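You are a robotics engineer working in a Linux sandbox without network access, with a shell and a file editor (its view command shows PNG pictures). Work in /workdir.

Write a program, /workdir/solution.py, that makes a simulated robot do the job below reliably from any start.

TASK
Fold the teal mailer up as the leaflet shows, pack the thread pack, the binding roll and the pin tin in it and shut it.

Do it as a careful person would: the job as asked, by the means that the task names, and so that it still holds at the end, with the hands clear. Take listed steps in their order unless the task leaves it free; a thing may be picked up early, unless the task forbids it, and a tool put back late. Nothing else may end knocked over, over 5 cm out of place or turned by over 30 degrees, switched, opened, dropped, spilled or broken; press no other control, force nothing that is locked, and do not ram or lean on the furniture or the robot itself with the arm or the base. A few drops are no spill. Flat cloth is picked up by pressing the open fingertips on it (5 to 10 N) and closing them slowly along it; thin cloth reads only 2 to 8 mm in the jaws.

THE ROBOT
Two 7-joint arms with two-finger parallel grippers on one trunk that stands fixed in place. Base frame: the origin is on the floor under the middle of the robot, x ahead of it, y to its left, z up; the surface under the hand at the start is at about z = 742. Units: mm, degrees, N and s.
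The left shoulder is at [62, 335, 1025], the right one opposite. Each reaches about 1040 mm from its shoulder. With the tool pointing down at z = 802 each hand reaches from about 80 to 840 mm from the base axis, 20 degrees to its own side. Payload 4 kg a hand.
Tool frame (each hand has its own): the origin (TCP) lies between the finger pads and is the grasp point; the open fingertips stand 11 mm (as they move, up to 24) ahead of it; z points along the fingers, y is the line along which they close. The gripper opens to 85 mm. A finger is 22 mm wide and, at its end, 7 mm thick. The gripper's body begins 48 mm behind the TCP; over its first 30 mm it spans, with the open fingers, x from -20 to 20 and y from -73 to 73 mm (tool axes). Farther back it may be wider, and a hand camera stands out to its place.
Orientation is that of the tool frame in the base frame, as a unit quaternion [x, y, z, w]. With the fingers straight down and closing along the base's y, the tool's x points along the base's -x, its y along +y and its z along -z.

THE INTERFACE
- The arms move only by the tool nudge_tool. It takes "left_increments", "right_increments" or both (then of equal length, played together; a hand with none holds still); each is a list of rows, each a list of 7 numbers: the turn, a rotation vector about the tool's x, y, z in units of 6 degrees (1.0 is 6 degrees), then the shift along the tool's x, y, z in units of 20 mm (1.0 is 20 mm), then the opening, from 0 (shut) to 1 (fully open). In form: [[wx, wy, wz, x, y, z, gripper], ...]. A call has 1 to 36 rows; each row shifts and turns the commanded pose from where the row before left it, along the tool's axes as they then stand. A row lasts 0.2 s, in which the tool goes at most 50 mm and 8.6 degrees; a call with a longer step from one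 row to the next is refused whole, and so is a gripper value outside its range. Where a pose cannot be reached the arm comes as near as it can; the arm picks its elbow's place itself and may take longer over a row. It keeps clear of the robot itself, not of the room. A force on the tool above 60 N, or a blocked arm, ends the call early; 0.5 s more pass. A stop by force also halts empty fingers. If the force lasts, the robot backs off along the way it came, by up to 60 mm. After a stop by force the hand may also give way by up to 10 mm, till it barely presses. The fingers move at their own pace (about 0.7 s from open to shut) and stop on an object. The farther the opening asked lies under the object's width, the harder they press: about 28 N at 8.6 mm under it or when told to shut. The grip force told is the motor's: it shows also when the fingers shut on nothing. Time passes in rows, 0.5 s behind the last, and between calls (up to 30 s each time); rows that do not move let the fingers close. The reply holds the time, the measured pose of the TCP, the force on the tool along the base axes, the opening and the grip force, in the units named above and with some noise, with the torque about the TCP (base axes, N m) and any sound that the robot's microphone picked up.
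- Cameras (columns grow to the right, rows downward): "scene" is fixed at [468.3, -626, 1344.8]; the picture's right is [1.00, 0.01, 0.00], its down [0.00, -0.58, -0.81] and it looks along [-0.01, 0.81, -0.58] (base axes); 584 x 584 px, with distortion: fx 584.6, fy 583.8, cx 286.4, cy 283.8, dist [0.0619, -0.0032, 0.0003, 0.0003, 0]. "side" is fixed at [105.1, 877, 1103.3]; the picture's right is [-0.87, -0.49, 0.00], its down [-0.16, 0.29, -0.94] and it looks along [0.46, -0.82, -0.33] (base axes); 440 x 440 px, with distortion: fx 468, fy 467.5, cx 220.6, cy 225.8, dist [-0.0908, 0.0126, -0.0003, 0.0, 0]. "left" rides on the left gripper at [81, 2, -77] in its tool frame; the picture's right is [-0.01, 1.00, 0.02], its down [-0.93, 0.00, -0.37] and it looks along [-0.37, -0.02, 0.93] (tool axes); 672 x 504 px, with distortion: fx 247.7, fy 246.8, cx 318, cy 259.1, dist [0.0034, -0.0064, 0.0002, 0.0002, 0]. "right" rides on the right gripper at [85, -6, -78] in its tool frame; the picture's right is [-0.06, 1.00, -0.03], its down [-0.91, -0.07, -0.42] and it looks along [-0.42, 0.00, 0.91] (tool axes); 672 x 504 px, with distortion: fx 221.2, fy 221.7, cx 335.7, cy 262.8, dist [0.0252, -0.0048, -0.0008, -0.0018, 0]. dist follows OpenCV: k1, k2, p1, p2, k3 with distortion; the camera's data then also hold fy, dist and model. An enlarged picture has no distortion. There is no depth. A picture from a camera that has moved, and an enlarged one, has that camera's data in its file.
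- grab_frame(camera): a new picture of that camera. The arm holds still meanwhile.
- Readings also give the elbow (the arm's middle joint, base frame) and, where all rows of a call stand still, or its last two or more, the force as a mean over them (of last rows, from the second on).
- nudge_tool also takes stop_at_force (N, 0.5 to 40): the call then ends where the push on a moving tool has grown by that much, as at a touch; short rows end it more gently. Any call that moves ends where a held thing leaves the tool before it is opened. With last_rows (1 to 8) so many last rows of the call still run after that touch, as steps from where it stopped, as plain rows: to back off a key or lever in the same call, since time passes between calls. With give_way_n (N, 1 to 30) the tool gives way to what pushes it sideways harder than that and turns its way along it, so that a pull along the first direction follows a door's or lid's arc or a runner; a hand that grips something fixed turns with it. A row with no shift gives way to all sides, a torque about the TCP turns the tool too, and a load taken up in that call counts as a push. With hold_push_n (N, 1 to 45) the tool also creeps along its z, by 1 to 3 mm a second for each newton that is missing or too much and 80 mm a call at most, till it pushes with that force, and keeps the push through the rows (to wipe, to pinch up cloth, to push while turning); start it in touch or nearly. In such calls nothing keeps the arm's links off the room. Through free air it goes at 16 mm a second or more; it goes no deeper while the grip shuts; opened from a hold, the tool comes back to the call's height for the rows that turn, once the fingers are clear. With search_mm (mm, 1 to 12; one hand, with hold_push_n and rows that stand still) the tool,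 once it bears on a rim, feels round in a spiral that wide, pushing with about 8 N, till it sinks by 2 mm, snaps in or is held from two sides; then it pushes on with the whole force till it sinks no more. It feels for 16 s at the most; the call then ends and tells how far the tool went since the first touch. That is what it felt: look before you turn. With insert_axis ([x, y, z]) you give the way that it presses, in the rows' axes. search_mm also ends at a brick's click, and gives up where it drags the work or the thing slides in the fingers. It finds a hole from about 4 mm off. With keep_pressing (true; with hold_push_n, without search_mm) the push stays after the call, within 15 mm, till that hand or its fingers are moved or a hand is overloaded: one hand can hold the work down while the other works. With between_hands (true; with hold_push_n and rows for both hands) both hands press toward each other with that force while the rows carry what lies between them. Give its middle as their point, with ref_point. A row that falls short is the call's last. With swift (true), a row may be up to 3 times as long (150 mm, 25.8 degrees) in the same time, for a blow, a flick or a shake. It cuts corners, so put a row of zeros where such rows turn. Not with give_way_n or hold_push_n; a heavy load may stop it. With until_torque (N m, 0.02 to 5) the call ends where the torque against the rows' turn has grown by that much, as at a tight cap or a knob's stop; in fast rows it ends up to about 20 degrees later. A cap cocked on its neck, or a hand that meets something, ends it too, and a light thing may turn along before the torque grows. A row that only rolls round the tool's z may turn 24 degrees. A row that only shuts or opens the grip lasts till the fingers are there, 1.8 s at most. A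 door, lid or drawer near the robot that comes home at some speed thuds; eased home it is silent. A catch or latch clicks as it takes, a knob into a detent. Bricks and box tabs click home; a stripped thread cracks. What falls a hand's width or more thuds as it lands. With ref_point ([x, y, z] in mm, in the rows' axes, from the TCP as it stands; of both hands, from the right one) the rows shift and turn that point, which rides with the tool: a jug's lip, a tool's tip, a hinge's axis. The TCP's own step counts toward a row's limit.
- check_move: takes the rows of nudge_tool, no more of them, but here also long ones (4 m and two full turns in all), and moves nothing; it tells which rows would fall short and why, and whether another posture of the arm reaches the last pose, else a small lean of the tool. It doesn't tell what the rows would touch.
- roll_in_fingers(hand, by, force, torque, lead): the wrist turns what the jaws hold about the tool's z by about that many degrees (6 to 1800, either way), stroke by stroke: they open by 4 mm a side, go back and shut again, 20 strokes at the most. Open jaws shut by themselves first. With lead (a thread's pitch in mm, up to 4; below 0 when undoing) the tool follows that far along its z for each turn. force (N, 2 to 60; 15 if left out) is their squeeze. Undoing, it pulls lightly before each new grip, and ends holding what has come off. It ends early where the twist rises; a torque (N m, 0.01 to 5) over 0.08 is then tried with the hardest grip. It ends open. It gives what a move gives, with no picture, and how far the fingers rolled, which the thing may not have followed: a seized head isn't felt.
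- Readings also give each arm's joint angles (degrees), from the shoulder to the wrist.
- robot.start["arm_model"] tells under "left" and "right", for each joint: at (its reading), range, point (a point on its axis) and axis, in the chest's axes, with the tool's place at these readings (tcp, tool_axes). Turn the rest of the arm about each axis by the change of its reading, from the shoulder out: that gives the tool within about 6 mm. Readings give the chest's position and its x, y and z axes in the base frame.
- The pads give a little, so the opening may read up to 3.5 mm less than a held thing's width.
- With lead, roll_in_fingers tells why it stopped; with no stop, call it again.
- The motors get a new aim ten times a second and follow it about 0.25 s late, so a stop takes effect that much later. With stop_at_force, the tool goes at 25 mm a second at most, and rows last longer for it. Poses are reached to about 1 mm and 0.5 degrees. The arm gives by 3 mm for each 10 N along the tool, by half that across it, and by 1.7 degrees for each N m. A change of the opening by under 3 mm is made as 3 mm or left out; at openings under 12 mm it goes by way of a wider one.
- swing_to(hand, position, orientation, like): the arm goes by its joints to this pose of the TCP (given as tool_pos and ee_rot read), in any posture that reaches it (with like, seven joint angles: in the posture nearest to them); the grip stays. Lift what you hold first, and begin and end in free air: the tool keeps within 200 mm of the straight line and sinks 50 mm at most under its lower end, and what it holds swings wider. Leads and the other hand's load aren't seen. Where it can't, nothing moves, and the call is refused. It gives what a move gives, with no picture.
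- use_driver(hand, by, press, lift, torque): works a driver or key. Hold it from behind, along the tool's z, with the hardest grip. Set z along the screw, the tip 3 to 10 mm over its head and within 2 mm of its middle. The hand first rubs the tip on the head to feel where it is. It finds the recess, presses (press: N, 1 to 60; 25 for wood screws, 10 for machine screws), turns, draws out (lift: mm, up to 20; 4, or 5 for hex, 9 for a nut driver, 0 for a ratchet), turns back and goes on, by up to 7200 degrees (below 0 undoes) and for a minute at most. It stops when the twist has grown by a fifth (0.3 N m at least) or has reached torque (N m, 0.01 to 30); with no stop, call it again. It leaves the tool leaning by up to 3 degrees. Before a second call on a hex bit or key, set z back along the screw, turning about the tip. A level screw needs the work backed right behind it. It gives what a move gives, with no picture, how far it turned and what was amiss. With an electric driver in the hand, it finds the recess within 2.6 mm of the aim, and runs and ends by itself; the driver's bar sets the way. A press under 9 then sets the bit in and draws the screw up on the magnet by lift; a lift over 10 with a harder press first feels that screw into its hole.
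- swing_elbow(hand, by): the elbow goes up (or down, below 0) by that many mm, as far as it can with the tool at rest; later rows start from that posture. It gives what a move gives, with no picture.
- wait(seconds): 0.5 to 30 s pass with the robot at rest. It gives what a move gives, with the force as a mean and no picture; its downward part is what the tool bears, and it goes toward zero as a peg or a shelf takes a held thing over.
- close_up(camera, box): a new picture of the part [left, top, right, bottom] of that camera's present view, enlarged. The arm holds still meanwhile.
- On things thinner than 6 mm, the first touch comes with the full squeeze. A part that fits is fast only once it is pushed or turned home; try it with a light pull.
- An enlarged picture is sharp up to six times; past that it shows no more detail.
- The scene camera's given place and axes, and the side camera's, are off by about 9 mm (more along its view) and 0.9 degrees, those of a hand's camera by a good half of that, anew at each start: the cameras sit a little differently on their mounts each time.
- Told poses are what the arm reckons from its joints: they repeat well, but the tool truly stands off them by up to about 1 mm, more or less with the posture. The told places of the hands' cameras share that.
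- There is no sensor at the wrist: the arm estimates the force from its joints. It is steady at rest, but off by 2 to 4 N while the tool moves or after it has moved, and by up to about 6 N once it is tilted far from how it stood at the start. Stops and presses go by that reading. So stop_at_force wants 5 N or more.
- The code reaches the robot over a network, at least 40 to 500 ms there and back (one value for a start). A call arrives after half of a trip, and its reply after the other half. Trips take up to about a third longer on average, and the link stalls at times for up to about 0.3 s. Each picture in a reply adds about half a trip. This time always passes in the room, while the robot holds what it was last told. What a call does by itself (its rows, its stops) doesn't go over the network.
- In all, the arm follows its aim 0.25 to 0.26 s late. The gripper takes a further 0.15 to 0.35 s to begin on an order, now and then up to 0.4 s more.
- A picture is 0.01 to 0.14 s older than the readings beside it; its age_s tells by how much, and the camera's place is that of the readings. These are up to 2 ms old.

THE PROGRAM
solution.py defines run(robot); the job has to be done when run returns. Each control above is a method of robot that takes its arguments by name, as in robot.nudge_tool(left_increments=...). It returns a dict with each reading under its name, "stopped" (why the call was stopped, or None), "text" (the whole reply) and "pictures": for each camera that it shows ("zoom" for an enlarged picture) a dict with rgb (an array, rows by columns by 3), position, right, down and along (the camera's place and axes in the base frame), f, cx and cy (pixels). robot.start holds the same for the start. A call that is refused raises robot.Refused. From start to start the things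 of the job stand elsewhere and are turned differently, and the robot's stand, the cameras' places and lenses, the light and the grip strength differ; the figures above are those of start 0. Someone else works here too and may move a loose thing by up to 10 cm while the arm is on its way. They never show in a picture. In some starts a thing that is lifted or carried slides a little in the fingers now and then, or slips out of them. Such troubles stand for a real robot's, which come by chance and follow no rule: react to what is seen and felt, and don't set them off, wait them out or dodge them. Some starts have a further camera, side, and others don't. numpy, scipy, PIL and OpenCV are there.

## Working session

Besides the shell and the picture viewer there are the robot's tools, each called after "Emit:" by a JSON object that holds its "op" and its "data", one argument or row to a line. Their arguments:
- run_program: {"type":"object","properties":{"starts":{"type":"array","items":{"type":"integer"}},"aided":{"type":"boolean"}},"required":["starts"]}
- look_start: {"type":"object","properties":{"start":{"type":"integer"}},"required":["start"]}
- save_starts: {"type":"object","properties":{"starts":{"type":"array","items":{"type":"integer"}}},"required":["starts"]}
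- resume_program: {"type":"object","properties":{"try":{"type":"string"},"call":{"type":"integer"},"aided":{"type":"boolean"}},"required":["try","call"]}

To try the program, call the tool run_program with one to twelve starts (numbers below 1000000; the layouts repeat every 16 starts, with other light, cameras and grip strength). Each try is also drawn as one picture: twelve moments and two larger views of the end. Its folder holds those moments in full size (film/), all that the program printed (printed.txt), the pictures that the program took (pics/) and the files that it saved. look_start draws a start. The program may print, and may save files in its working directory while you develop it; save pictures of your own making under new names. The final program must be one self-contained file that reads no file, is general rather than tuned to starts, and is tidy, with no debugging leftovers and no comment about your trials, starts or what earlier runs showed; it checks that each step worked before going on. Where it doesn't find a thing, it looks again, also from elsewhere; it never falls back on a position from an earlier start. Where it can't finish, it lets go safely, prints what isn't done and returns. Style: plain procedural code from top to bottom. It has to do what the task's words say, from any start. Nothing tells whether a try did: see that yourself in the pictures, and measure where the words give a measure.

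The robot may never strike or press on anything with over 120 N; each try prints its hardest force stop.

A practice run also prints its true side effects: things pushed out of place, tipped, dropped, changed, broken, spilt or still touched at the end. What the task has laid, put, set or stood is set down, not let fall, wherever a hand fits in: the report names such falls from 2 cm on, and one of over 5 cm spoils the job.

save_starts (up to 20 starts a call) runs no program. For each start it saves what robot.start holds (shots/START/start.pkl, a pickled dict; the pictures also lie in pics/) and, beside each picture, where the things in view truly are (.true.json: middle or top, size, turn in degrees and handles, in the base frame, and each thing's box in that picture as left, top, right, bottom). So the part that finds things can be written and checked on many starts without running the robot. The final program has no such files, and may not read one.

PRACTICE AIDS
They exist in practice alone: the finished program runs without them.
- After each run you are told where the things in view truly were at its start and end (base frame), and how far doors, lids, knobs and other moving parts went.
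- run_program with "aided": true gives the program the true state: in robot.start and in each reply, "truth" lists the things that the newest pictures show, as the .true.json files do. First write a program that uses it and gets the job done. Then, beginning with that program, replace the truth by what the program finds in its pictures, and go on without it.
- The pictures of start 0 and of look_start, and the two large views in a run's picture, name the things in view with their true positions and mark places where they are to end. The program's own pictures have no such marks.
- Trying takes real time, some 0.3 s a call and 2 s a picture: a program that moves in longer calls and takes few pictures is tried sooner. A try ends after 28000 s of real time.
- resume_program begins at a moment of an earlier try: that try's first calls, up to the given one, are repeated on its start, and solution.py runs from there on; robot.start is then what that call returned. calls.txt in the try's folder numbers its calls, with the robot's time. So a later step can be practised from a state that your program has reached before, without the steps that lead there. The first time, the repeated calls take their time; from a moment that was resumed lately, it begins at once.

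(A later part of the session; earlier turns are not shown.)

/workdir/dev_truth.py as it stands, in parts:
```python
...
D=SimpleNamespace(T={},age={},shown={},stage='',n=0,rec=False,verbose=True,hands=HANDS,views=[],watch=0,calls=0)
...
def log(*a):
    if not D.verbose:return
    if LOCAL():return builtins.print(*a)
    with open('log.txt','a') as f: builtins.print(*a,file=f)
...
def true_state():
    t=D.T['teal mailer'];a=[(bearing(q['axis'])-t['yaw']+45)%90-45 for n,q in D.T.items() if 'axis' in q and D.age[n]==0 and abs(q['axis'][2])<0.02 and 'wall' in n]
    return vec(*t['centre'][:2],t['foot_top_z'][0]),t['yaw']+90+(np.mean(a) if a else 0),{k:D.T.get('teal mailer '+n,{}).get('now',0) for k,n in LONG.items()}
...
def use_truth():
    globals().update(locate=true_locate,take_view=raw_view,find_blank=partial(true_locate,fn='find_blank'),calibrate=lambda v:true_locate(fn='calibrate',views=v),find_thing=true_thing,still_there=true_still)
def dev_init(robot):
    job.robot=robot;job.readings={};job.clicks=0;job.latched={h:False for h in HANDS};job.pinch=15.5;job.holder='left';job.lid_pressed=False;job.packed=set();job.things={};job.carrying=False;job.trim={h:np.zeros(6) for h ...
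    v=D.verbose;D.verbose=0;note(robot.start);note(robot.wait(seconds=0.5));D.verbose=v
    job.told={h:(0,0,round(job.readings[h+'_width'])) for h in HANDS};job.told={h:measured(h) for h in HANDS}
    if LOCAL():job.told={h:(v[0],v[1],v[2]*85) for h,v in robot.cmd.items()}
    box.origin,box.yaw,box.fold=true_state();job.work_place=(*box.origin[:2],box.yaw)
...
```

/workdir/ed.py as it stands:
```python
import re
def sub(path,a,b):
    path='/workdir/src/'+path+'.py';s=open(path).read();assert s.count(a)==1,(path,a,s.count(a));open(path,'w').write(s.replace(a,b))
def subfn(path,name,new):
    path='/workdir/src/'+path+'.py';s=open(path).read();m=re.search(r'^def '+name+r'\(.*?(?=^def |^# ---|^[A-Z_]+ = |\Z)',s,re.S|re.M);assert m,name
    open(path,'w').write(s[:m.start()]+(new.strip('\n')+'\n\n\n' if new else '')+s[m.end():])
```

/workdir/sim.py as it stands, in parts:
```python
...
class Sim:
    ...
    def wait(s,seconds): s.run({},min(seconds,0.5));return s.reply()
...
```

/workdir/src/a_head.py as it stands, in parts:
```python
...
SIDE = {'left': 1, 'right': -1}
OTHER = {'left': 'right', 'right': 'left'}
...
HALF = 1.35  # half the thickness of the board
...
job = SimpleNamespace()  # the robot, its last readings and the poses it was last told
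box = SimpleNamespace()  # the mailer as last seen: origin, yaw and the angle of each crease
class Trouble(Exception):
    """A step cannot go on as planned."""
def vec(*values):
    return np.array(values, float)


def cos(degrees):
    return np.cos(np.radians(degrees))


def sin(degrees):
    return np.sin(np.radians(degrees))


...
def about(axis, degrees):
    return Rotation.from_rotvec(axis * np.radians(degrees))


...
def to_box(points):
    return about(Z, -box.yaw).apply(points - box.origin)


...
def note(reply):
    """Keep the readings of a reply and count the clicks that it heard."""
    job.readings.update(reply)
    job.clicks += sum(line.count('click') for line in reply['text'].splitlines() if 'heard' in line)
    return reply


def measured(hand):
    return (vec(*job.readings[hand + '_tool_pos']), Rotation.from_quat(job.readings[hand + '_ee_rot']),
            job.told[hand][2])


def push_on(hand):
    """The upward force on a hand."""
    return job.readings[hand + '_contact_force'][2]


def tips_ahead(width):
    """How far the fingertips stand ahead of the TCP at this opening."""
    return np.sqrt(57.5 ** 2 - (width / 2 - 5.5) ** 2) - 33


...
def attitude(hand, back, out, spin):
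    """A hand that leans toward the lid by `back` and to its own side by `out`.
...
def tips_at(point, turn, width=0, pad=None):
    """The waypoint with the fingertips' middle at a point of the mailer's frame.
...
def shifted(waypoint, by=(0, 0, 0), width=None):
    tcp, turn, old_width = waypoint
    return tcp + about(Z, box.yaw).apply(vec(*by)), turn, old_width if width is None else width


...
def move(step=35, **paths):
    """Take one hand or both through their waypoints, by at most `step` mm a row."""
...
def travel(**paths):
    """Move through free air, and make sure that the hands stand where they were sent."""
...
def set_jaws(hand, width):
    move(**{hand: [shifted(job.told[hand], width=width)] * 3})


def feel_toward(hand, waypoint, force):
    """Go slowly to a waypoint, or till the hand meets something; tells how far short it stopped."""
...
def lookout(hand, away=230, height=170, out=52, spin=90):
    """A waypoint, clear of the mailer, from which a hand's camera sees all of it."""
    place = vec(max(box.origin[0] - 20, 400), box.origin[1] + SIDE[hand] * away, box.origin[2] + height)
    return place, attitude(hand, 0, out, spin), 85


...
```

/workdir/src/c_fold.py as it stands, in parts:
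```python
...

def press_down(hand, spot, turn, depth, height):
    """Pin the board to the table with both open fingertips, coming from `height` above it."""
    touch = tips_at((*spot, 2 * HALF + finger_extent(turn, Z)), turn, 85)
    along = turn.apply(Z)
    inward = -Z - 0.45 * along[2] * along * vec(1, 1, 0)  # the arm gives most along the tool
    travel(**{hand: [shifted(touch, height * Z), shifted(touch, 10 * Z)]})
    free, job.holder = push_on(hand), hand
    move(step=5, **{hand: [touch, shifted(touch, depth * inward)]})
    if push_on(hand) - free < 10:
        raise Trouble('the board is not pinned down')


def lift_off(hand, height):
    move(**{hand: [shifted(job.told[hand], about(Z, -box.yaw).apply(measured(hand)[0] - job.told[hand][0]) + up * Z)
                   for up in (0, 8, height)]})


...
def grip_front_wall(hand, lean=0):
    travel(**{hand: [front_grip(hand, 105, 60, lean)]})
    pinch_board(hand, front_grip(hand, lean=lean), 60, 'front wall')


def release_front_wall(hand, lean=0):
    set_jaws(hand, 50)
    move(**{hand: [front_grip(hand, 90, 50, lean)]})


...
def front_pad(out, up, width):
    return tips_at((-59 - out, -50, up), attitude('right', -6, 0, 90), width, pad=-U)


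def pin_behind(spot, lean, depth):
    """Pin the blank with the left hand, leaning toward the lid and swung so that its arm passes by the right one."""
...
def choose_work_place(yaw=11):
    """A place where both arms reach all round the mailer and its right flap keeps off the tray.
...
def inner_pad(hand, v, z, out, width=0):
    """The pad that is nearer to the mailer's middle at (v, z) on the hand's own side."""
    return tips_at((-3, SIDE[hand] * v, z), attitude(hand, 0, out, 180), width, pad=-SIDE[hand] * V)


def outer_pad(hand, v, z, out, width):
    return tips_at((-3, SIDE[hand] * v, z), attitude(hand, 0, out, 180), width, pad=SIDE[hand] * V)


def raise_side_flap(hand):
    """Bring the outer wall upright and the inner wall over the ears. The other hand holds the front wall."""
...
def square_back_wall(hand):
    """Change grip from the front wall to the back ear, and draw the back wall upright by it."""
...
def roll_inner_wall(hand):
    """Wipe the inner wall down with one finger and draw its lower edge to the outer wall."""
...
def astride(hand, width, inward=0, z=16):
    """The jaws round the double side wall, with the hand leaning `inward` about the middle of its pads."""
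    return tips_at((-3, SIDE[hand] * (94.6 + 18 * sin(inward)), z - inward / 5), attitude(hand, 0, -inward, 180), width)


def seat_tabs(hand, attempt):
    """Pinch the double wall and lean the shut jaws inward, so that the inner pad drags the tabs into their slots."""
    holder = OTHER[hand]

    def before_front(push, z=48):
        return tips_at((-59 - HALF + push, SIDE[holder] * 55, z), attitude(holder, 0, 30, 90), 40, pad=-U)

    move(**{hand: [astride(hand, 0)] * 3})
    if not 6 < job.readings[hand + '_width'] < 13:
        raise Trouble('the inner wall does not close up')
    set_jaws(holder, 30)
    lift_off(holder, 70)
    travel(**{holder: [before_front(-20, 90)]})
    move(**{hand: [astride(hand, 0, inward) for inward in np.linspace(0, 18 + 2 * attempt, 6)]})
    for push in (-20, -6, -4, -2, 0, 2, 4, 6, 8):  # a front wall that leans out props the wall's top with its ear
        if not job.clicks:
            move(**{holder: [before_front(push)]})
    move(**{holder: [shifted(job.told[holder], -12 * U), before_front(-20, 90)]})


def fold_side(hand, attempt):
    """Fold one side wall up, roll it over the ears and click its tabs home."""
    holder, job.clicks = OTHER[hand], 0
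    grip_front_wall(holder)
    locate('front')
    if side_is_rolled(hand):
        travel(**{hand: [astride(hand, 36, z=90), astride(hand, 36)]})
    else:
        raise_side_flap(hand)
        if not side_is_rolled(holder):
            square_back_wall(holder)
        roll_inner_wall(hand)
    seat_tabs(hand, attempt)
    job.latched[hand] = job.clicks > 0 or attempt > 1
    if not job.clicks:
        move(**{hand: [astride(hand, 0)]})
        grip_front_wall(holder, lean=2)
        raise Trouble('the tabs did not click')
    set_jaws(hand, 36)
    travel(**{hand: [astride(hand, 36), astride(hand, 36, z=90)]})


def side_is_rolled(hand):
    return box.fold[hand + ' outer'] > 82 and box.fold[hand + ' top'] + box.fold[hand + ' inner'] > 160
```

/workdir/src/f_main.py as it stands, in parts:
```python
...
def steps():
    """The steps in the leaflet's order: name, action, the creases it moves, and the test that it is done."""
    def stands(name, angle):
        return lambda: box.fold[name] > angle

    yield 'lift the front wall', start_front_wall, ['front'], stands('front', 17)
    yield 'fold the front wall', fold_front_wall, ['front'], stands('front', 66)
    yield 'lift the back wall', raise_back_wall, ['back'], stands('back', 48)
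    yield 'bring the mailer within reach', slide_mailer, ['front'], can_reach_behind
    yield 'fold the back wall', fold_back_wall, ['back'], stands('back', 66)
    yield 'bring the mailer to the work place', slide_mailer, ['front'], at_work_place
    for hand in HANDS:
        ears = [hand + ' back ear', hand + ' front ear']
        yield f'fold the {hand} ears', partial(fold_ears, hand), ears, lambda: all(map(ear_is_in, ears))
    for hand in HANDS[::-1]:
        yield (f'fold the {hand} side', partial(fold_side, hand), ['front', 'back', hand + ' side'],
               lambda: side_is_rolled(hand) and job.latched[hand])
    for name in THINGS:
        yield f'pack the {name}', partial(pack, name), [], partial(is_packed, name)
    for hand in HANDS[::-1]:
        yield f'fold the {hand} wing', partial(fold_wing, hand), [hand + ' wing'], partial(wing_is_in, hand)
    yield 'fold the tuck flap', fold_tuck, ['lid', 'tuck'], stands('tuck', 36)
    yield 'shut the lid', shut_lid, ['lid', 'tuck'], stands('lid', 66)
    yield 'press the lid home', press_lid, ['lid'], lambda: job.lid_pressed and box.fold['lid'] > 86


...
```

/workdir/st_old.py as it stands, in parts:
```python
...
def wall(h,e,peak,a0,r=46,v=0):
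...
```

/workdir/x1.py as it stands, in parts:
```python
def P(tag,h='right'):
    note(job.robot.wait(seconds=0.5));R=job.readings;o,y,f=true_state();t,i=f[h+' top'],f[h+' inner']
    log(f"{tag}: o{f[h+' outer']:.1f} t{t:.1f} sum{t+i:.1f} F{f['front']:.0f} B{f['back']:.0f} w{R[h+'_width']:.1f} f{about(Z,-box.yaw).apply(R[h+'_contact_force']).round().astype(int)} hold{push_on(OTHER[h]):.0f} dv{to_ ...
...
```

View /workdir/pics/a.jpg

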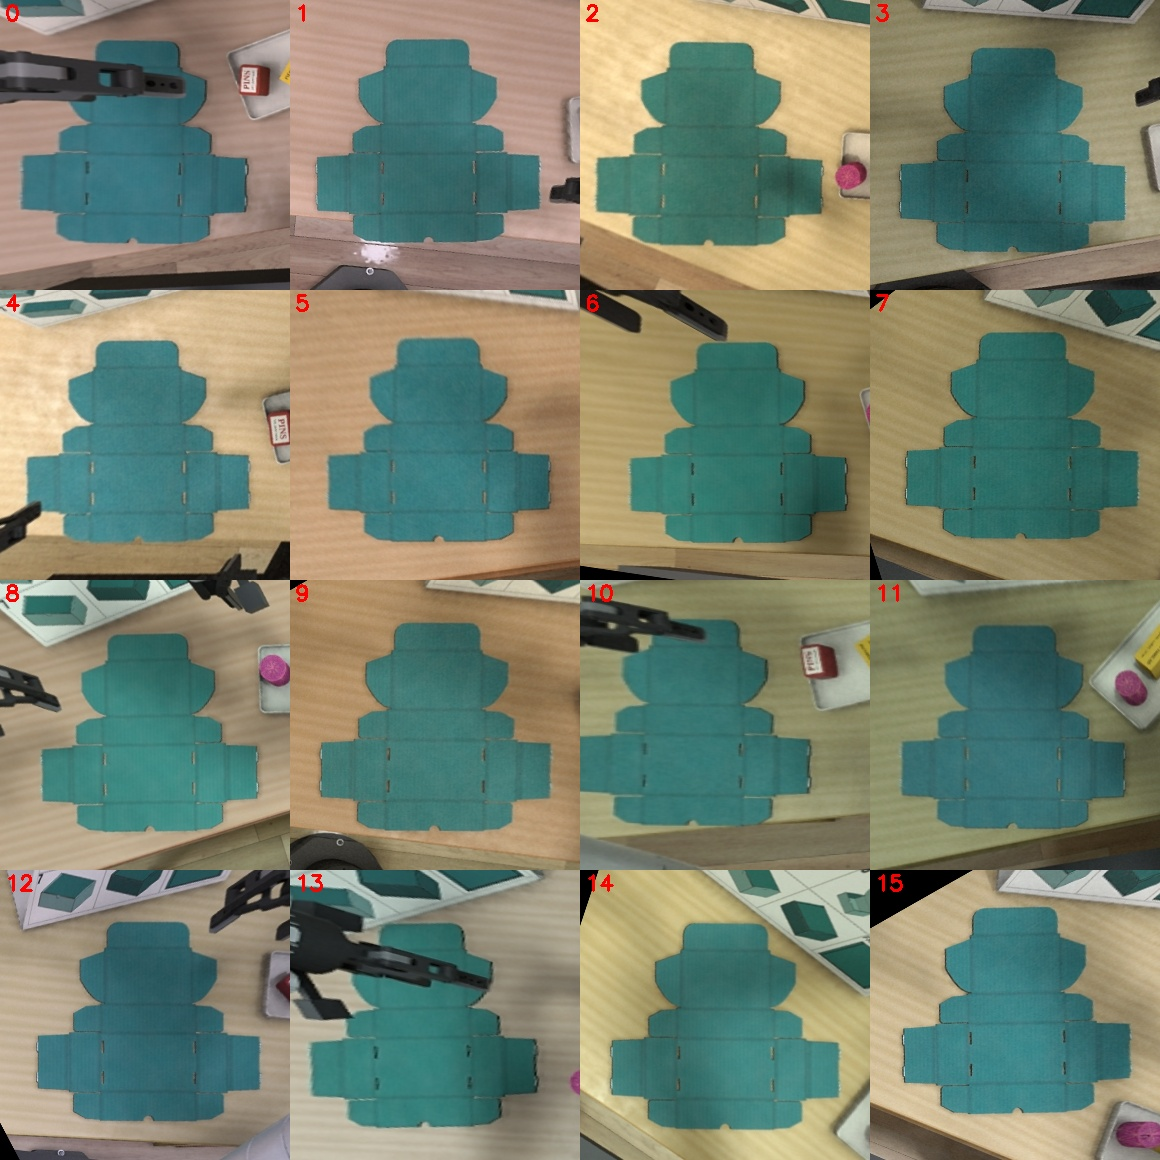

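```bash
cd /workdir && cp -r src src_036 && python3 - <<'E'
from ed import *
subfn('c_fold','start_front_wall','''def table_in_front():
    """Feel whether the table reaches far enough beyond the front wall's edge for a fingertip to stand on."""
    travel(right=[front_pad(77, 80, 0), front_pad(77, 10, 0)])
    found = feel_toward('right', front_pad(77, -10, 0), 6) > 5
    travel(right=[front_pad(77, 14, 0)])
    return found


def start_front_wall(attempt):
    """Push a pad against the edge of the flat front wall and lift it by that edge."""
    pin_behind((14, -30), 32, 18)
    if table_in_front():
        down, push = 7 + attempt % 2, 12 + attempt % 3
        travel(right=[front_pad(67.5, 12, 51)] * 3)
        move(right=[front_pad(67.5, 4, 51)] + [front_pad(out, -down, 51) for out in (66.5, 60.5, 54, 59.5 - push)])
        path = [(59.5 * cos(a) - np.interp(a, [20, 60], [push, 6]), 59.5 * sin(a) - np.interp(a, [0, 45], [0, 4]))
                for a in (0, 4, 8, 12, 16, 22, 30, 38, 46, 54, 62)]
        move(right=[front_pad(out, up, 51) for out, up in path + [(36, 47), (52, 32), (68, 20), (72, 70)]])
    else:
        before = measured('left')[0]
        move(step=6, left=[shifted(job.told['left'], 24 * U)], right=[front_pad(77, 70, 0)])
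        box.origin[:2] += (measured('left')[0] - before)[:2]
        job.work_place = choose_work_place()
    lift_off('left', 90)
''')
sub('c_fold','tips_at((-3, SIDE[hand] * v, z), attitude(hand, 0, out, 180), width, pad=-SIDE[hand] * V)','tips_at((-22, SIDE[hand] * v, z), attitude(hand, -5, out, 180), width, pad=-SIDE[hand] * V)')
sub('c_fold','tips_at((-3, SIDE[hand] * v, z), attitude(hand, 0, out, 180), width, pad=SIDE[hand] * V)','tips_at((-22, SIDE[hand] * v, z), attitude(hand, -5, out, 180), width, pad=SIDE[hand] * V)')
subfn('c_fold','astride','''def astride(hand, width, z=16):
    """The jaws round the double side wall."""
    return inner_pad(hand, 94.9 - width / 2, z, 0, width)


def press_on(hand, point, turn, force, deepest):
    """Bring the lowest edge of the shut fingertips down on a point, and on till it pushes with this force."""
    axes = turn.apply(np.eye(3))
    edge = vec(11, 7, 0) * np.clip(-5 * axes[:, 2], -1, 1) @ axes
    touch = tips_at(point - edge, turn)
    travel(**{hand: [shifted(touch, 25 * Z), shifted(touch, 6 * Z)]})
    free = push_on(hand)
    for depth in range(0, deepest + 1, 3):
        move(step=5, **{hand: [shifted(touch, depth * pressing(turn))]})
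        if push_on(hand) - free > force:
            break
''')
sub('c_fold','''    along = turn.apply(Z)
    inward = -Z - 0.45 * along[2] * along * vec(1, 1, 0)  # the arm gives most along the tool
''','')
sub('c_fold','depth * inward','depth * pressing(turn)')
sub('c_fold','def press_down(','''def pressing(turn):
    """The way to send a hand for it to push straight down; the arm gives most along the tool."""
    along = turn.apply(Z)
    return -Z - 0.45 * along[2] * along * vec(1, 1, 0)


def press_down(''')
subfn('c_fold','seat_tabs','''def seat_tabs(hand, attempt):
    """Pinch the double wall, press on its top with the other hand and ease the pinch, so that the tabs drop home."""
    other = OTHER[hand]
    move(**{hand: [astride(hand, 0)] * 3})
    if not 6 < job.readings[hand + '_width'] < 13:
        raise Trouble('the inner wall does not close up')
    set_jaws(other, 30)
    lift_off(other, 80)
    top, turn = vec(30, SIDE[hand] * 94, 63.5), attitude(other, -16, 48, 180)
    aside = tips_at((0, -SIDE[hand] * 40, 100), turn)
    travel(**{other: [aside]})
    press_on(other, top, turn, 18 + 3 * attempt, 21)
    set_jaws(hand, 13)
    P('eased',hand)
    for k in range(3):
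        move(**{other:[shifted(job.told[other],3*pressing(turn))]});P(k,hand)
    lift_off(other, 20)
    move(**{other: [aside]})
''')
subfn('c_fold','fold_side','''def fold_side(hand, attempt):
    """Fold one side wall up, roll it over the ears and click its tabs home."""
    holder, job.clicks = OTHER[hand], 0
    grip_front_wall(holder)
    locate('front')
    if side_is_rolled(hand):
        travel(**{hand: [astride(hand, 36, 90), astride(hand, 36)]})
    else:
        raise_side_flap(hand)
        if not side_is_rolled(holder):
            square_back_wall(holder)
        roll_inner_wall(hand)
    seat_tabs(hand, attempt)
    job.latched[hand] = job.clicks > 0 or attempt > 1
    if not job.clicks:
        grip_front_wall(holder, lean=4)
        raise Trouble('the tabs did not click')
    set_jaws(hand, 36)
    travel(**{hand: [astride(hand, 36), astride(hand, 36, 90)]})
''')
E
cat loc2; ./mk 'use_truth();dev_init(robot);do("right side","left side")' x1.py; cat drun; sed -i 's/^/ /' /dev/null
```

```text
#!/usr/bin/env python3
# loc2 FROM 'code'
import sys,pickle,os,glob
from sim import Sim
for f in sorted(glob.glob('src/*.py'))+['dev_truth.py']:exec(compile(open(f).read(),f,'exec'))
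use_truth()
r=Sim(state=None if sys.argv[1]=='-' else pickle.load(open('states/'+sys.argv[1],'rb')),**{**dict(c=(430,220,742),yaw=11),**eval('dict('+os.environ.get('P','')+')')})
dev_init(r)
if sys.argv[1]=='-':take_posture()
def save(n):pickle.dump(r.state(),open('states/'+n,'wb'))
try:exec(sys.argv[2])
except Trouble as e:print('TROUBLE',e)
r.save()
#!/usr/bin/env python3
import sys,os,glob
from dry import *
from multiprocessing import Pool
for f in sorted(glob.glob('src/*.py'))+['dev_truth.py']:exec(open(f).read())
D.verbose=0
def locate(*a):pass
def push_on(h):return 30*(job.told[h][0][2]<box.origin[2]+12 and job.told[h][2]==85)
_r=Sim.reply
def reply(s):
    r=_r(s)
    for h in HANDS:r[h+'_width']=max(6.5,r[h+'_width']);r[h+'_finger_force']=20
    return r
Sim.reply=reply
def like(h,wp,sw):
    q=ik(h,[0,50,-30,90,0,50,60],wp[0],wp[1].as_matrix(),200)[0]
    for i in range(60):
        q[2]-=np.clip(sw-swivel(h,q),-8,8);q=ik(h,q,wp[0],wp[1].as_matrix())[0]
    return q
from tr import truth
use_truth()
def locate(*a):pass
def slide_if(a):
    if not can_reach_behind():slide_mailer(a)
def slide2(a):
    if not at_work_place():slide_mailer(a)
_look=look_into_box
def look_into_box():
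    t=D.T[D.item];t['centre']=list(to_base(vec(*berth(D.item),17)));t['yaw']=box.yaw;_look()
_seat=seat_tabs
def seat_tabs(*a):_seat(*a);job.clicks=1
def one(i):
    T=truth(i);m=T['teal mailer'];L=(*m['centre'][:2],m['foot_top_z'][0],m['yaw']+90)
    r=Sim(L[:3],L[3],[T[n] for n in THINGS]);dev_init(r)
    st=[(lambda a:survey(),(),{}),(start_front_wall,(),{'front':28}),(fold_front_wall,(),{'front':75}),(raise_back_wall,(),{'back':65}),(slide_if,(),{}),(fold_back_wall,(),{'back':75}),(slide2,(),{})]
    st+=[(fold_ears,('left',),{}),(fold_ears,('right',),{'back':63}),(fold_side,('right',),{'back':89,'front':88,'right outer':90,'right top':180}),(fold_side,('left',),{})]+[(pack,(n,),{}) for n in THINGS]+[(fold_wing,('right',),{}),(fold_wing,('left',),{}),(fold_tuck,(),{'lid':25,'tuck':50}),(shut_lid,(),{}),(press_lid,(),{})]
    out=''
    for f,a,ch in st:
        D.item=a and a[0];r.stage=f.__name__+''.join(x[0] for x in a);f(*a,0);clear_hands();box.fold.update(ch)
        bad={k:v for k,v in r.log[r.stage].items() if v<{'4':3,'7':3,'5':10,'t':-60}.get(k[1],10 if k=='gap' else 3)}
        if bad:out+=f" {r.stage}({' '.join(f'{k}:{v:.0f}' for k,v in bad.items())})"
    return f"{i} {vec(*job.work_place)} sw{[round(swivel(h,r.q[h])) for h in HANDS]} t{r.t:.0f}"+out
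for s in Pool(2).map(one,eval(sys.argv[1]+',') if len(sys.argv)>1 else range(16)):builtins.print(s)sed: couldn't edit /dev/null: not a regular file
```

```bash
cd /workdir && sed -i "s/+\['dev_truth.py'\]/+['dev_truth.py','x1.py']/" loc2 && time ./loc2 nH '
_P=P
def P(t,h):
    _P(t,h)
    if t==0:r.snap()
fold_side("right",0)' 2>&1 | cut -c1-200 | tail -40
```

```text
travel t163 l[-59,62,106] f[0,0,0] w60 | F=88 B=74 lfe=96 lbe=98 lw=8 rfe=96 rbe=98 x=430 y=220 yaw=11
raise_side_f t169 l[-59,70,43] f[-0,-0,-0] w2 | lo=9 y=223 tilt=10
   ! ['right inner wall/right_fol1 1']
raise_side_f t171 l[-59,62,36] f[-0,1,0] w2 | lo=1 ro=16 rt=10 ri=9 y=220 tilt=0
   ! ['right inner wall/right_fol1 1']
raise_side_f t175 r[-22,-93,69] f[-0,-1,2] w54 | rbe=100 ro=91 rt=62 ri=21
pinch_board t181 l[24,95,24] f[0,0,-0] w2 | lbe=91 ro=86 rt=69
square_back_ t183 l[19,95,14] f[0,0,-0] w2 | B=90 lw=5 rbe=97 ro=77 rt=79 x=434 yaw=14
   ! ['left lid wing/left_lump 1']
roll_inner_w t184 r[-22,-87,36] f[0,0,1] w43 | lbe=87 rfe=92 rbe=93 ro=87 rt=95 ri=36 x=437 y=218 yaw=16
roll_inner_w t185 r[-22,-85,17] f[-1,-3,3] w34 | ro=91 rt=107 ri=42 y=220
   ! ['heard: click', 'base/right inner wall 5']
roll_inner_w t187 r[-23,-96,14] f[-2,-3,-0] w11 | lbe=89 rfe=89 rbe=89 rt=90 ri=89 x=435
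seat_tabs t188 r[-24,-96,16] f[-4,-2,-1] w8 | yaw=13
set_jaws t189 l[19,95,15] f[0,0,0] w30 | B=88 x=439 y=222 yaw=11
travel t192 l[0,40,100] f[0,0,0] w-0 | B=86
press_on t196 l[40,-99,69] f[-1,1,9] w-0 |
press_on t197 l[39,-99,68] f[-1,2,14] w-0 |
press_on t198 l[40,-99,68] f[-1,3,19] w-1 |
set_jaws t199 r[-22,-95,16] f[0,-1,0] w13 | x=442
eased: o89.0 t89.5 sum178.4 F88 B84 w13.0 f[ 0 -1  0] hold19 dv-0.1 tilt0
seat_tabs t200 l[42,-100,68] f[4,3,25] w-1 |
0: o89.1 t90.7 sum179.6 F88 B85 w13.0 f[ 0 -1  1] hold25 dv0.2 tilt1
seat_tabs t201 l[43,-101,67] f[5,3,31] w-1 | x=445
1: o89.1 t90.7 sum179.7 F86 B84 w13.0 f[ 0 -2  1] hold31 dv1.2 tilt2
seat_tabs t203 l[42,-102,67] f[3,2,35] w-1 | F=86 y=225 tilt=5
2: o89.1 t91.1 sum180.2 F86 B85 w13.1 f[ 0 -2  2] hold36 dv2.7 tilt5
   ! ['front wall/right_link1 1']
lift_off t204 l[43,-100,85] f[-0,4,-4] w-0 | x=443 y=222 yaw=14 tilt=0
real	0m7.158s
user	0m7.165s
sys	0m0.114s
```

View /workdir/pics/a.jpg

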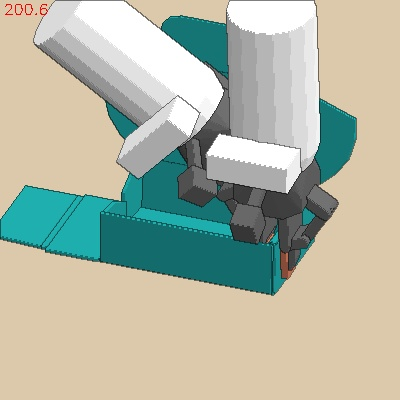

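```bash
cd /workdir && python3 - <<'E'
from ed import *
sub('c_fold','move(step=5, **{hand: [shifted(touch, depth * pressing(turn))]})','move(step=5, **{hand: [shifted(touch, -depth * Z)]});P(depth,OTHER[hand])')
sub('c_fold','shifted(job.told[other],3*pressing(turn))','shifted(job.told[other],-3*Z)')
sub('c_fold',"    press_on(other, top,","    P('pinched',hand)\n    press_on(other, top,")
E
./mk 'use_truth();dev_init(robot);globals().update(TRIES=1);do("right side","left side");P(1);P(2,"left")' x1.py
```

```text
(no output)
```

Emit:
{"op": "resume_program", "data": {
  "try": "036_start67",
  "call": 154,
  "aided": true
}}

```text
start 67: the program ran to its end; ended at 382 s after 58 calls; force stops 0; side effects: none; picture: runs/037_start67/film.png
truly, at the start (base frame, mm): teal mailer middle [364.0, 142.0, 748.0], turned -98.0 degrees; thread pack middle [386.0, -296.0, 763.0], turned 17.0 degrees; teal mailer inside top [368.0, 141.0, 749.0], turned -98.0 degrees; binding roll middle [375.0, -198.0, 766.0], turned -148.0 degrees; pin tin middle [390.0, -376.0, 760.0], turned -9.0 degrees; order tray middle [396.0, -271.0, 752.0], turned 2.0 degrees; teal mailer back wall middle [452.0, 129.0, 748.0], turned to -0.0 degrees (shut 90.0, open 0.0); teal mailer lid middle [538.0, 117.0, 748.0], turned to -0.0 degrees (shut 90.0, open 0.0); teal mailer right back ear middle [434.0, 10.0, 748.0], turned to 0.0 degrees (shut 90.0, open 0.0); teal mailer right lid wing middle [524.0, 9.0, 748.0], turned to 0.0 degrees (shut 90.0, open 0.0); teal mailer right outer wall middle [346.0, 15.0, 748.0], turned to -0.0 degrees (shut 90.0, open 0.0); teal mailer left back ear middle [468.0, 249.0, 748.0], turned to 0.0 degrees (shut 90.0, open 0.0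); teal mailer left lid wing middle [555.0, 225.0, 748.0], turned to 0.0 degrees (shut 90.0, open 0.0); teal mailer right wall top middle [342.0, -18.0, 748.0], turned to 0.0 degrees (shut 90.0, open 0.0); teal mailer left outer wall middle [382.0, 268.0, 748.0], turned to -0.0 degrees (shut 90.0, open 0.0); teal mailer tuck flap middle [621.0, 105.0, 748.0], turned to -0.0 degrees (shut 90.0, open 0.0)
truly, at the end (base frame, mm): teal mailer middle [427.0, 218.0, 748.0], turned -80.0 degrees; thread pack middle [386.0, -296.0, 763.0], turned 17.0 degrees; teal mailer inside top [431.0, 219.0, 749.0], turned -80.0 degrees; binding roll middle [375.0, -198.0, 766.0], turned -148.0 degrees; pin tin middle [390.0, -376.0, 760.0], turned -9.0 degrees; teal mailer right wall top middle [452.0, 85.0, 798.0], turned to 38.8 degrees (shut 90.0, open 0.0); teal mailer left lid wing middle [504.0, 342.0, 859.0], turned to 9.0 degrees (shut 90.0, open 0.0); teal mailer right inner wall middle [447.0, 112.0, 810.0], turned to 71.2 degrees (shut 90.0, open 0.0); teal mailer left inner wall middle [392.0, 408.0, 748.0], turned to 0.1 degrees (shut 90.0, open 0.0); teal mailer right front ear middle [403.0, 116.0, 782.0], turned to 87.5 degrees (shut 90.0, open 0.0); teal mailer left wall top middle [398.0, 376.0, 748.0], turned to 0.6 degrees (shut 90.0, open 0.0); teal mailer right outer wall middle [449.0, 103.0, 771.0], turned to 51.8 degrees (shut 90.0, open 0.0); teal mailer left back ear middle [454.0, 321.0, 783.0], turned to 86.6 degrees (shut 90.0, open 0.0); teal mailer left outer wall middle [404.0, 344.0, 748.0], turned to 0.1 degrees (shut 90.0, open 0.0); teal mailer left front ear middle [368.0, 305.0, 782.0], turned to 87.6 degrees (shut 90.0, open 0.0); teal mailer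 right lid wing middle [547.0, 129.0, 858.0], turned to 1.1 degrees (shut 90.0, open 0.0)
truly, parts that move: teal mailer back wall turns from 90 (shut) to 0 (open) degrees: -0 at the start, -0.1 to 141.7 on the way, 69.1 at the end; teal mailer lid turns from 90 (shut) to 0 (open) degrees: -0 at the start, -5.5 to 7 on the way, -0.6 at the end; teal mailer right back ear turns from 90 (shut) to 0 (open) degrees: 0 at the start, -6.7 to 166.8 on the way, 85.2 at the end; teal mailer right lid wing turns from 90 (shut) to 0 (open) degrees: 0 at the start, 0 to 1.3 on the way, 1.1 at the end; teal mailer right outer wall turns from 90 (shut) to 0 (open) degrees: -0 at the start, -0 to 90.5 on the way, 51.8 at the end; teal mailer left back ear turns from 90 (shut) to 0 (open) degrees: 0 at the start, -6.7 to 168 on the way, 86.6 at the end; teal mailer left lid wing turns from 90 (shut) to 0 (open) degrees: 0 at the start, 0 to 10.9 on the way, 9 at the end; teal mailer right wall top turns from 90 (shut) to 0 (open) degrees: 0 at the start, -0.3 to 70 on the way, 38.8 at the end
Trying again: the tabs did not click
```

```bash
cd /workdir && W=150 ./lg '037*'
```

```text
# 037_start67
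== fold_side right 0 call 2
travel t286 l[-59,62,106] f[-1,2,1] w61 | F=73 B=63 lfe=88 lbe=86 lw=9 rfe=88 rbe=87 x=427 y=220 yaw=11
pinch_board t289 l[-59,62,36] f[0,-1,1] w3 | F=90 y=223
raise_side_f t296 l[-60,67,44] f[-0,0,2] w3 | lo=11 y=225 tilt=11
raise_side_f t298 l[-59,59,37] f[-0,2,4] w3 | lo=1 ro=18 rt=8 ri=7 tilt=0
raise_side_f t302 r[-22,-91,73] f[-1,0,4] w55 | rfe=90 rbe=98 ro=90 rt=49 ri=29
set_jaws t304 l[-59,59,40] f[1,1,1] w50 | ri=32
release_fron t305 l[-59,62,91] f[0,-2,0] w50 | F=84
travel t308 l[20,95,81] f[-0,1,1] w28 | F=81 rt=47 ri=34
pinch_board t311 l[29,94,30] f[-0,0,3] w3 | lbe=92
square_back_ t313 l[20,95,14] f[1,1,2] w3 | F=78 B=89 rfe=92 rbe=90 rt=52
roll_inner_w t314 r[-21,-86,38] f[1,1,4] w43 | rt=57 ri=78 x=429
roll_inner_w t315 r[-21,-83,21] f[2,0,6] w35 | rt=53 ri=96
roll_inner_w t317 r[-22,-94,15] f[2,3,-1] w12 | rfe=90 ri=122 y=223
seat_tabs t319 r[-22,-95,17] f[-1,1,-2] w9 | F=81 rt=57
set_jaws t320 l[20,95,15] f[0,1,2] w30 | lbe=87
travel t324 l[1,40,100] f[0,2,2] w0 | x=431
pinched: o90.4 t58.4 sum179.5 F82 B90 w9.4 f[ 0  0 -3] hold2 dv0.2 tilt0
travel t327 l[41,-97,78] f[-2,8,7] w0 | lid=-6 rt=59 x=434 y=221
travel t328 l[40,-97,76] f[-2,7,7] w0 |
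0: o90.4 t59.0 sum179.5 F82 B90 w9.4 f[ 2 -5 -3] hold5 dv-3.1 tilt1
press_on t331 l[40,-98,69] f[0,7,9] w0 |
3: o90.4 t59.2 sum179.5 F82 B89 w9.4 f[ 2 -5 -5] hold9 dv-3.1 tilt0
press_on t333 l[39,-98,68] f[0,7,15] w0 |
6: o90.4 t59.4 sum179.6 F82 B89 w9.4 f[ 2 -5 -5] hold15 dv-3.1 tilt0
press_on t335 l[39,-98,68] f[-1,8,21] w0 | ri=120
9: o90.4 t59.8 sum179.6 F82 B89 w9.4 f[ 2 -5 -6] hold21 dv-3.1 tilt0
press_on t337 l[39,-99,68] f[-1,9,26] w0 |
12: o90.4 t60.6 sum179.6 F82 B89 w9.4 f[ 1 -5 -5] hold25 dv-3.3 tilt1
set_jaws t340 r[-21,-99,15] f[-1,-0,-1] w13 | F=82 B=83 lid=-1 rt=66 ri=111 tilt=2
eased: o90.0 t67.5 sum177.0 F83 B83 w13.3 f[-1  0 -2] hold20 dv-4.3 tilt2
seat_tabs t342 l[40,-100,66] f[1,5,24] w0 | rt=69 ri=108
0: o89.9 t69.5 sum177.1 F83 B83 w13.3 f[ 0 -1 -2] hold24 dv-4.3 tilt3
seat_tabs t344 l[39,-101,66] f[0,6,30] w0 |
1: o89.7 t69.9 sum177.1 F83 B83 w13.3 f[ 0 -1 -2] hold30 dv-4.3 tilt3
seat_tabs t346 l[40,-102,66] f[1,8,36] w0 |
2: o89.7 t70.0 sum177.1 F83 B83 w13.3 f[ 0 -2 -1] hold36 dv-4.5 tilt3
lift_off t349 l[40,-100,81] f[0,7,-2] w0 | rt=67 x=436 y=217
seat_tabs t351 l[-1,40,99] f[1,1,2] w0 | x=434 y=219 tilt=0
pinch_board t357 l[-62,61,35] f[-1,1,3] w3 | F=85 rt=64 ri=111 x=428
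>> Trying again: the tabs did not click
let_go t359 r[-21,-98,16] f[-2,0,-2] w33 | rt=58 ri=104
let_go t361 r[-28,-94,87] f[-1,-2,-2] w33 | B=72 rfe=88 rbe=85 ro=52 rt=39 ri=71
let_go t364 l[-62,61,35] f[-1,-1,1] w20 | F=77
let_go t366 l[-67,62,105] f[0,-1,1] w20 | F=73 B=69
Traceback (most recent call last):
  File "solution.py", line 1126, in run
    use_truth();dev_init(robot);globals().update(TRIES=1);do("right side","left side");P(1);P(2,"left")
                                                          ~~^^^^^^^^^^^^^^^^^^^^^^^^^^
  File "solution.py", line 1090, in do
    if a<=i<=b:carry_out(*s)
               ~~~~~~~~~^^^^
  File "solution.py", line 1061, in carry_out
    _carry_out(act,moved,is_done)
    ~~~~~~~~~~^^^^^^^^^^^^^^^^^^^
  File "solution.py", line 982, in carry_out
    raise Trouble(f'it did not hold after {TRIES} tries')
<run_path>.Trouble: it did not hold after 1 tries
```

```bash
cd /workdir && grep -n -A24 'def square_walls' src_035/c_fold.py; for s in 27 38 53 62; do W=130 ./lg "035_start$s*" | sed -n '1p;/== fold_side right 0/,/seat_tabs/p' | grep -v "raise_side.*l\[\|pinch_board\|== " | head -12; done; grep -n -B1 -A12 "def stI\|def brace\|def ears_down" st.py | head -60
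```

```text
246:def square_walls(hand):
247-    """Draw the front and the back wall upright by the top edges of the two ears on the hand's side."""
248-    v = 95 + 27 * cos(np.mean([box.fold[f'{hand} {end} ear'] for end in ('front', 'back')]))
249-
250-    def on_ears(u, z, width):
251-        return tips_at((u, SIDE[hand] * v, z), attitude(hand, 0, 2, 90), width)
252-
253-    release_front_wall(hand)
254-    first = np.clip(72 - box.fold['back'], 0, 8)
255-    travel(**{hand: [on_ears(first, 88, 85)]})
256-    move(**{hand: [on_ears(first, 69, 85), on_ears(first, 55, 85)]})
257-    move(**{hand: [on_ears(*pose) for pose in np.linspace((first, 55, 85), (0, 33, 26), 7)[1:]]})
258-
259-
260-def roll_inner_wall(hand):
261-    """Wipe the inner wall down with one finger and draw its lower edge to the outer wall."""
262-    free = push_on(hand)
263-    move(**{hand: [inner_pad(hand, 66, z, 0, 44) for z in (52, 45, 35)]})
264-    if push_on(hand) - free > 18:
265-        raise Trouble('the inner wall does not roll in')
266-    move(**{hand: [inner_pad(hand, 66, 25, 0, 38), inner_pad(hand, 67, 16, 0, 34)]})
267-    move(**{hand: [inner_pad(hand, 100 - width, z, out, width) for width, z, out in
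268-                   ((30, 13, 0), (27, 12, 0), (24, 12, 1), (21, 12, 2), (18, 12, 4), (15, 12.5, 4), (10.5, 14, 2))]})
269-
270-
# 035_start27
grip_front_w t269 l[-60,62,38] f[0,1,3] w3 | F=90 x=426 y=219
raise_side_f t283 r[-3,-89,70] f[-0,-1,3] w46 | rfe=96 rbe=99 ro=91 rt=51 ri=14
square_walls t288 l[8,96,60] f[-3,-0,8] w86 | B=66
   ! ['stopped in row 6 (left hand): the held thing left the tool; the commanded pose is now the measured one']
   ! ['stopped in row 5 (left hand): the held thing left the tool; the commanded pose is now the measured one']
square_walls t296 l[0,96,34] f[1,1,4] w31 | F=92 B=82 lfe=85 lbe=81 lw=6 rfe=90 rbe=91 rt=63 x=432 y=225 yaw=8
roll_inner_w t298 r[-3,-87,35] f[-1,-0,2] w44 | rt=67 ri=77
roll_inner_w t299 r[-3,-83,16] f[-1,1,2] w34 | ro=89 ri=90
roll_inner_w t302 r[-3,-93,14] f[-0,-0,-0] w14 | lfe=81 lbe=76 rt=64 ri=109 x=430 y=219 yaw=10
fold_side t303 r[-3,-95,15] f[0,-3,-3] w9 | ri=114
lift_off t304 l[-2,97,92] f[-0,1,-2] w25 | y=221
# 035_start38
grip_front_w t260 l[-60,63,37] f[1,2,1] w3 | F=90 y=282
raise_side_f t274 r[-2,-86,73] f[1,-1,5] w45 | rfe=90 rbe=98 ro=90 rt=49 ri=30
set_jaws t276 l[-60,60,40] f[0,2,1] w50 | ri=32
square_walls t279 l[12,97,61] f[2,3,12] w87 |
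square_walls t282 l[0,96,38] f[-1,3,14] w31 | F=92 B=89 lw=3 rbe=90 rt=52 x=419
roll_inner_w t283 r[-3,-86,37] f[0,1,4] w45 | rt=68 ri=66
roll_inner_w t284 r[-3,-83,17] f[0,0,3] w34 | ri=83
roll_inner_w t286 r[-3,-94,13] f[1,2,-2] w11 | ri=109
   ! ['stopped in row 4 (left hand): the held thing left the tool; the commanded pose is now the measured one']
lift_off t290 l[-1,98,98] f[1,1,1] w25 | lw=6
fold_side t294 r[-1,-96,19] f[0,-3,8] w20 | rt=71 y=286 tilt=2
# 035_start53
grip_front_w t455 l[-58,62,36] f[-1,0,1] w3 | F=90 y=222
raise_side_f t471 r[-2,-87,72] f[0,-0,4] w44 | rfe=90 rbe=99 ro=90 rt=50 ri=28
set_jaws t474 l[-58,59,38] f[1,2,-1] w50 | ri=30
square_walls t479 l[12,96,61] f[3,4,9] w87 |
   ! ['stopped in row 6 (left hand): the held thing left the tool; the commanded pose is now the measured one']
square_walls t484 l[1,97,34] f[0,3,4] w27 | B=82 lfe=86 lbe=81 lw=8 rbe=90 rt=55 x=449 yaw=9
roll_inner_w t486 r[-3,-88,35] f[-1,1,2] w44 | rt=63 ri=75
roll_inner_w t487 r[-3,-84,16] f[2,0,1] w35 | ri=89
roll_inner_w t491 r[-4,-94,13] f[1,1,-1] w21 | lfe=82 lbe=76 rt=56 ri=112 y=220
fold_side t492 r[-1,-97,15] f[2,-1,-3] w10 | rt=59 ri=120
lift_off t494 l[0,97,92] f[1,0,-2] w24 | x=443 y=223 yaw=12
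# 035_start62
grip_front_w t345 l[-59,61,36] f[0,-1,-1] w3 | F=90
raise_side_f t361 r[-3,-88,72] f[-0,-1,7] w45 | rfe=90 rbe=99 ro=90 rt=49 ri=29
set_jaws t363 l[-58,60,40] f[1,-1,-1] w50 | ri=32
square_walls t367 l[12,95,61] f[4,1,11] w87 | ri=34
   ! ['stopped in row 6 (left hand): the held thing left the tool; the commanded pose is now the measured one']
square_walls t373 l[4,96,40] f[5,0,15] w39 | B=88 lfe=84 lbe=86 lw=6 rbe=90 rt=55 ri=31 x=440 yaw=6
   ! ['stopped in row 1 (left hand): the held thing left the tool; the commanded pose is now the measured one']
roll_inner_w t376 r[-3,-88,35] f[-0,1,3] w45 | F=88 rt=99 ri=34 x=438
roll_inner_w t378 r[-2,-85,18] f[-1,-2,6] w34 | ri=51
roll_inner_w t380 r[-3,-96,15] f[-1,1,4] w12 | rt=69 ri=110
   ! ['heard: click, click', 'stopped in row 2 (right hand): the held thing left the tool; the commanded pose is now the measured 
101-    play(**{h:[I(89.5,8,0,10.5),I(94.5,8,0,0),I(94.5,8,0,0)]});rep('shut',1)
102:def stI():
103-    play(left=[tip(A(-59,100,125),lean(0,0,-90),0.7)]);side_up('right')
104-    I=inner('right');G=front_grip('left')
105-    play(right=[I(98,99,10)]+flap_arc('right',range(80,29,-10))+[I(215,70,40),I(205,115,20)]);rep('rest',1)
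106-    play(left=[G(35,0.6)]*3+[G(100,0.6),tip(A(0,220,100),lean(0,30,-60),0)])
107-    play(right=[tip(A(-59,-150,130),lean(0,0,-90),0.7)]);rep('',1)
108-    side_up('left');side_over('left');G=front_grip('right')
109-    E=lambda z,w,v=-100:tip(A(1.5,v,z),lean(0.5,-3,-90),w/85)
110-    play(right=[G(35,0.6)]*3+[G(85,0.6),E(85,85)]);rep('',1)
111-    play(right=[E(68,85),E(56,85)]);rep('on',1)
112-    play(right=[E(55,76),E(53,67),E(51,58),E(49,48),E(49,48)]);rep('ears',1);0
113-    side_in('left')
114-def stJ():
```

```bash
cd /workdir
cat > x2.py <<'E'
def TIP(h='left'):return to_box(measured(h)[0]+measured(h)[1].apply(Z*tips_ahead(job.readings[h+'_width']))).round(1)
def Q(tag,h='left'):
    for k in D.age:D.age[k]+=1
    note(job.robot.wait(seconds=0.5));o,y,f=true_state();R=job.readings
    log(f"{tag} {TIP(h)} w{R[h+'_width']:.1f} f{about(Z,-box.yaw).apply(R[h+'_contact_force']).round().astype(int)} F{f['front']:.1f} B{f['back']:.1f} e{f['left front ear']:.0f},{f['left back ear']:.0f} d{to_box(o)[:2]} yaw{y-box.yaw:.1f}")
def X(robot):
    global rep
    use_truth();dev_init(robot);rep=lambda *a:None
    grip_front_wall('right');locate()
    for a in (15,24,28,32,36,41,46,50,53,56):
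        W=lambda z:tips_at((-59+a+11,95.5,z),attitude('left',0,0,178))
        travel(left=[W(90),W(64)] if a==15 else [W(64)]);feel_toward('left',W(25),5);Q(a)
    travel(left=[W(90)])
    release_front_wall('right');travel(right=[lookout('right')]);locate()
    for end,lean in ((20,0),(26,4)):
        E=lambda u,z,w:tips_at((u,96,z),attitude('left',lean,2,90),w)
        locate();pts=lambda F,B,a=59-end/2:[(e*(59-a*sin(t)+40.5*cos(t)),HALF+a*cos(t)+40.5*sin(t)) for e,t in((-1,F),(1,B))]
        def at(F,B,dz=0):
            (u1,z1),(u2,z2)=pts(F,B);return E((u1+u2)/2,(z1+z2)/2+dz,u2-u1)
        F0,B0=box.fold['front'],box.fold['back']
        travel(left=[at(F0,B0,35),at(F0,B0,8)]);Q('above')
        for t in (68,74,78,82,85,88,91,94):move(left=[at(max(F0,t),t)]*2);Q(t)
        lift_off('left',50)
E
./mk 'X(robot)' x1.py x2.py
```

```text
(no output)
```

Emit:
{"op": "resume_program", "data": {
  "try": "036_start67",
  "call": 154,
  "aided": true
}}

```text
start 67: the program ran to its end; ended at 390 s after 79 calls; force stops 0; side effects: none; picture: runs/038_start67/film.png
truly, at the start (base frame, mm): teal mailer middle [364.0, 142.0, 748.0], turned -98.0 degrees; thread pack middle [386.0, -296.0, 763.0], turned 17.0 degrees; teal mailer inside top [368.0, 141.0, 749.0], turned -98.0 degrees; binding roll middle [375.0, -198.0, 766.0], turned -148.0 degrees; pin tin middle [390.0, -376.0, 760.0], turned -9.0 degrees; order tray middle [396.0, -271.0, 752.0], turned 2.0 degrees; teal mailer back wall middle [452.0, 129.0, 748.0], turned to -0.0 degrees (shut 90.0, open 0.0); teal mailer lid middle [538.0, 117.0, 748.0], turned to -0.0 degrees (shut 90.0, open 0.0); teal mailer right back ear middle [434.0, 10.0, 748.0], turned to 0.0 degrees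 (shut 90.0, open 0.0); teal mailer right lid wing middle [524.0, 9.0, 748.0], turned to 0.0 degrees (shut 90.0, open 0.0); teal mailer right outer wall middle [346.0, 15.0, 748.0], turned to -0.0 degrees (shut 90.0, open 0.0); teal mailer left back ear middle [468.0, 249.0, 748.0], turned to 0.0 degrees (shut 90.0, open 0.0); teal mailer left lid wing middle [555.0, 225.0, 748.0], turned to 0.0 degrees (shut 90.0, open 0.0); teal mailer right wall top middle [342.0, -18.0, 748.0], turned to 0.0 degrees (shut 90.0, open 0.0); teal mailer left outer wall middle [382.0, 268.0, 748.0], turned to -0.0 degrees (shut 90.0, open 0.0); teal mailer tuck flap middle [621.0, 105.0, 748.0], turned to -0.0 degrees (shut 90.0, open 0.0)
truly, at the end (base frame, mm): teal mailer middle [428.0, 217.0, 748.0], turned -79.0 degrees; thread pack middle [386.0, -296.0, 763.0], turned 17.0 degrees; teal mailer inside top [432.0, 218.0, 749.0], turned -79.0 degrees; binding roll middle [375.0, -198.0, 766.0], turned -148.0 degrees; pin tin middle [390.0, -376.0, 760.0], turned -9.0 degrees; teal mailer left back ear middle [451.0, 321.0, 783.0], turned to 85.5 degrees (shut 90.0, open 0.0); teal mailer left lid wing middle [499.0, 342.0, 860.0], turned to 5.7 degrees (shut 90.0, open 0.0); teal mailer left front ear middle [368.0, 303.0, 782.0], turned to 87.2 degrees (shut 90.0, open 0.0); teal mailer left outer wall middle [403.0, 343.0, 748.0], turned to 0.1 degrees (shut 90.0, open 0.0); teal mailer lid middle [522.0, 236.0, 858.0], turned to -1.3 degrees (shut 90.0, open 0.0); teal mailer left wall top middle [397.0, 375.0, 748.0], turned to -0.0 degrees (shut 90.0, open 0.0); teal mailer back wall middle [495.0, 230.0, 776.0], turned to 72.1 degrees (shut 90.0, open 0.0); teal mailer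 front wall middle [362.0, 204.0, 776.0], turned to 73.1 degrees (shut 90.0, open 0.0); teal mailer left inner wall middle [391.0, 407.0, 748.0], turned to 0.0 degrees (shut 90.0, open 0.0); teal mailer tuck flap middle [549.0, 241.0, 937.0], turned to 0.0 degrees (shut 90.0, open 0.0); teal mailer right inner wall middle [466.0, 28.0, 748.0], turned to 0.2 degrees (shut 90.0, open 0.0)
truly, parts that move: teal mailer back wall turns from 90 (shut) to 0 (open) degrees: -0 at the start, -0 to 87.5 on the way, 72.1 at the end; teal mailer lid turns from 90 (shut) to 0 (open) degrees: -0 at the start, -5.4 to -0 on the way, -1.3 at the end; teal mailer right back ear turns from 90 (shut) to 0 (open) degrees: 0 at the start, 0 to 87 on the way, 86.8 at the end; teal mailer right lid wing turns from 90 (shut) to 0 (open) degrees: 0 at the start, 0 to 1.1 on the way, 1.1 at the end; teal mailer right outer wall turns from 90 (shut) to 0 (open) degrees: -0 at the start, -0 to 0.1 on the way, 0.1 at the end; teal mailer left back ear turns from 90 (shut) to 0 (open) degrees: 0 at the start, 0 to 86.5 on the way, 85.5 at the end; teal mailer left lid wing turns from 90 (shut) to 0 (open) degrees: 0 at the start, 0 to 9.1 on the way, 5.7 at the end; teal mailer right wall top turns from 90 (shut) to 0 (open) degrees: 0 at the start, -0.3 to 0 on the way, -0.2 at the end
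```

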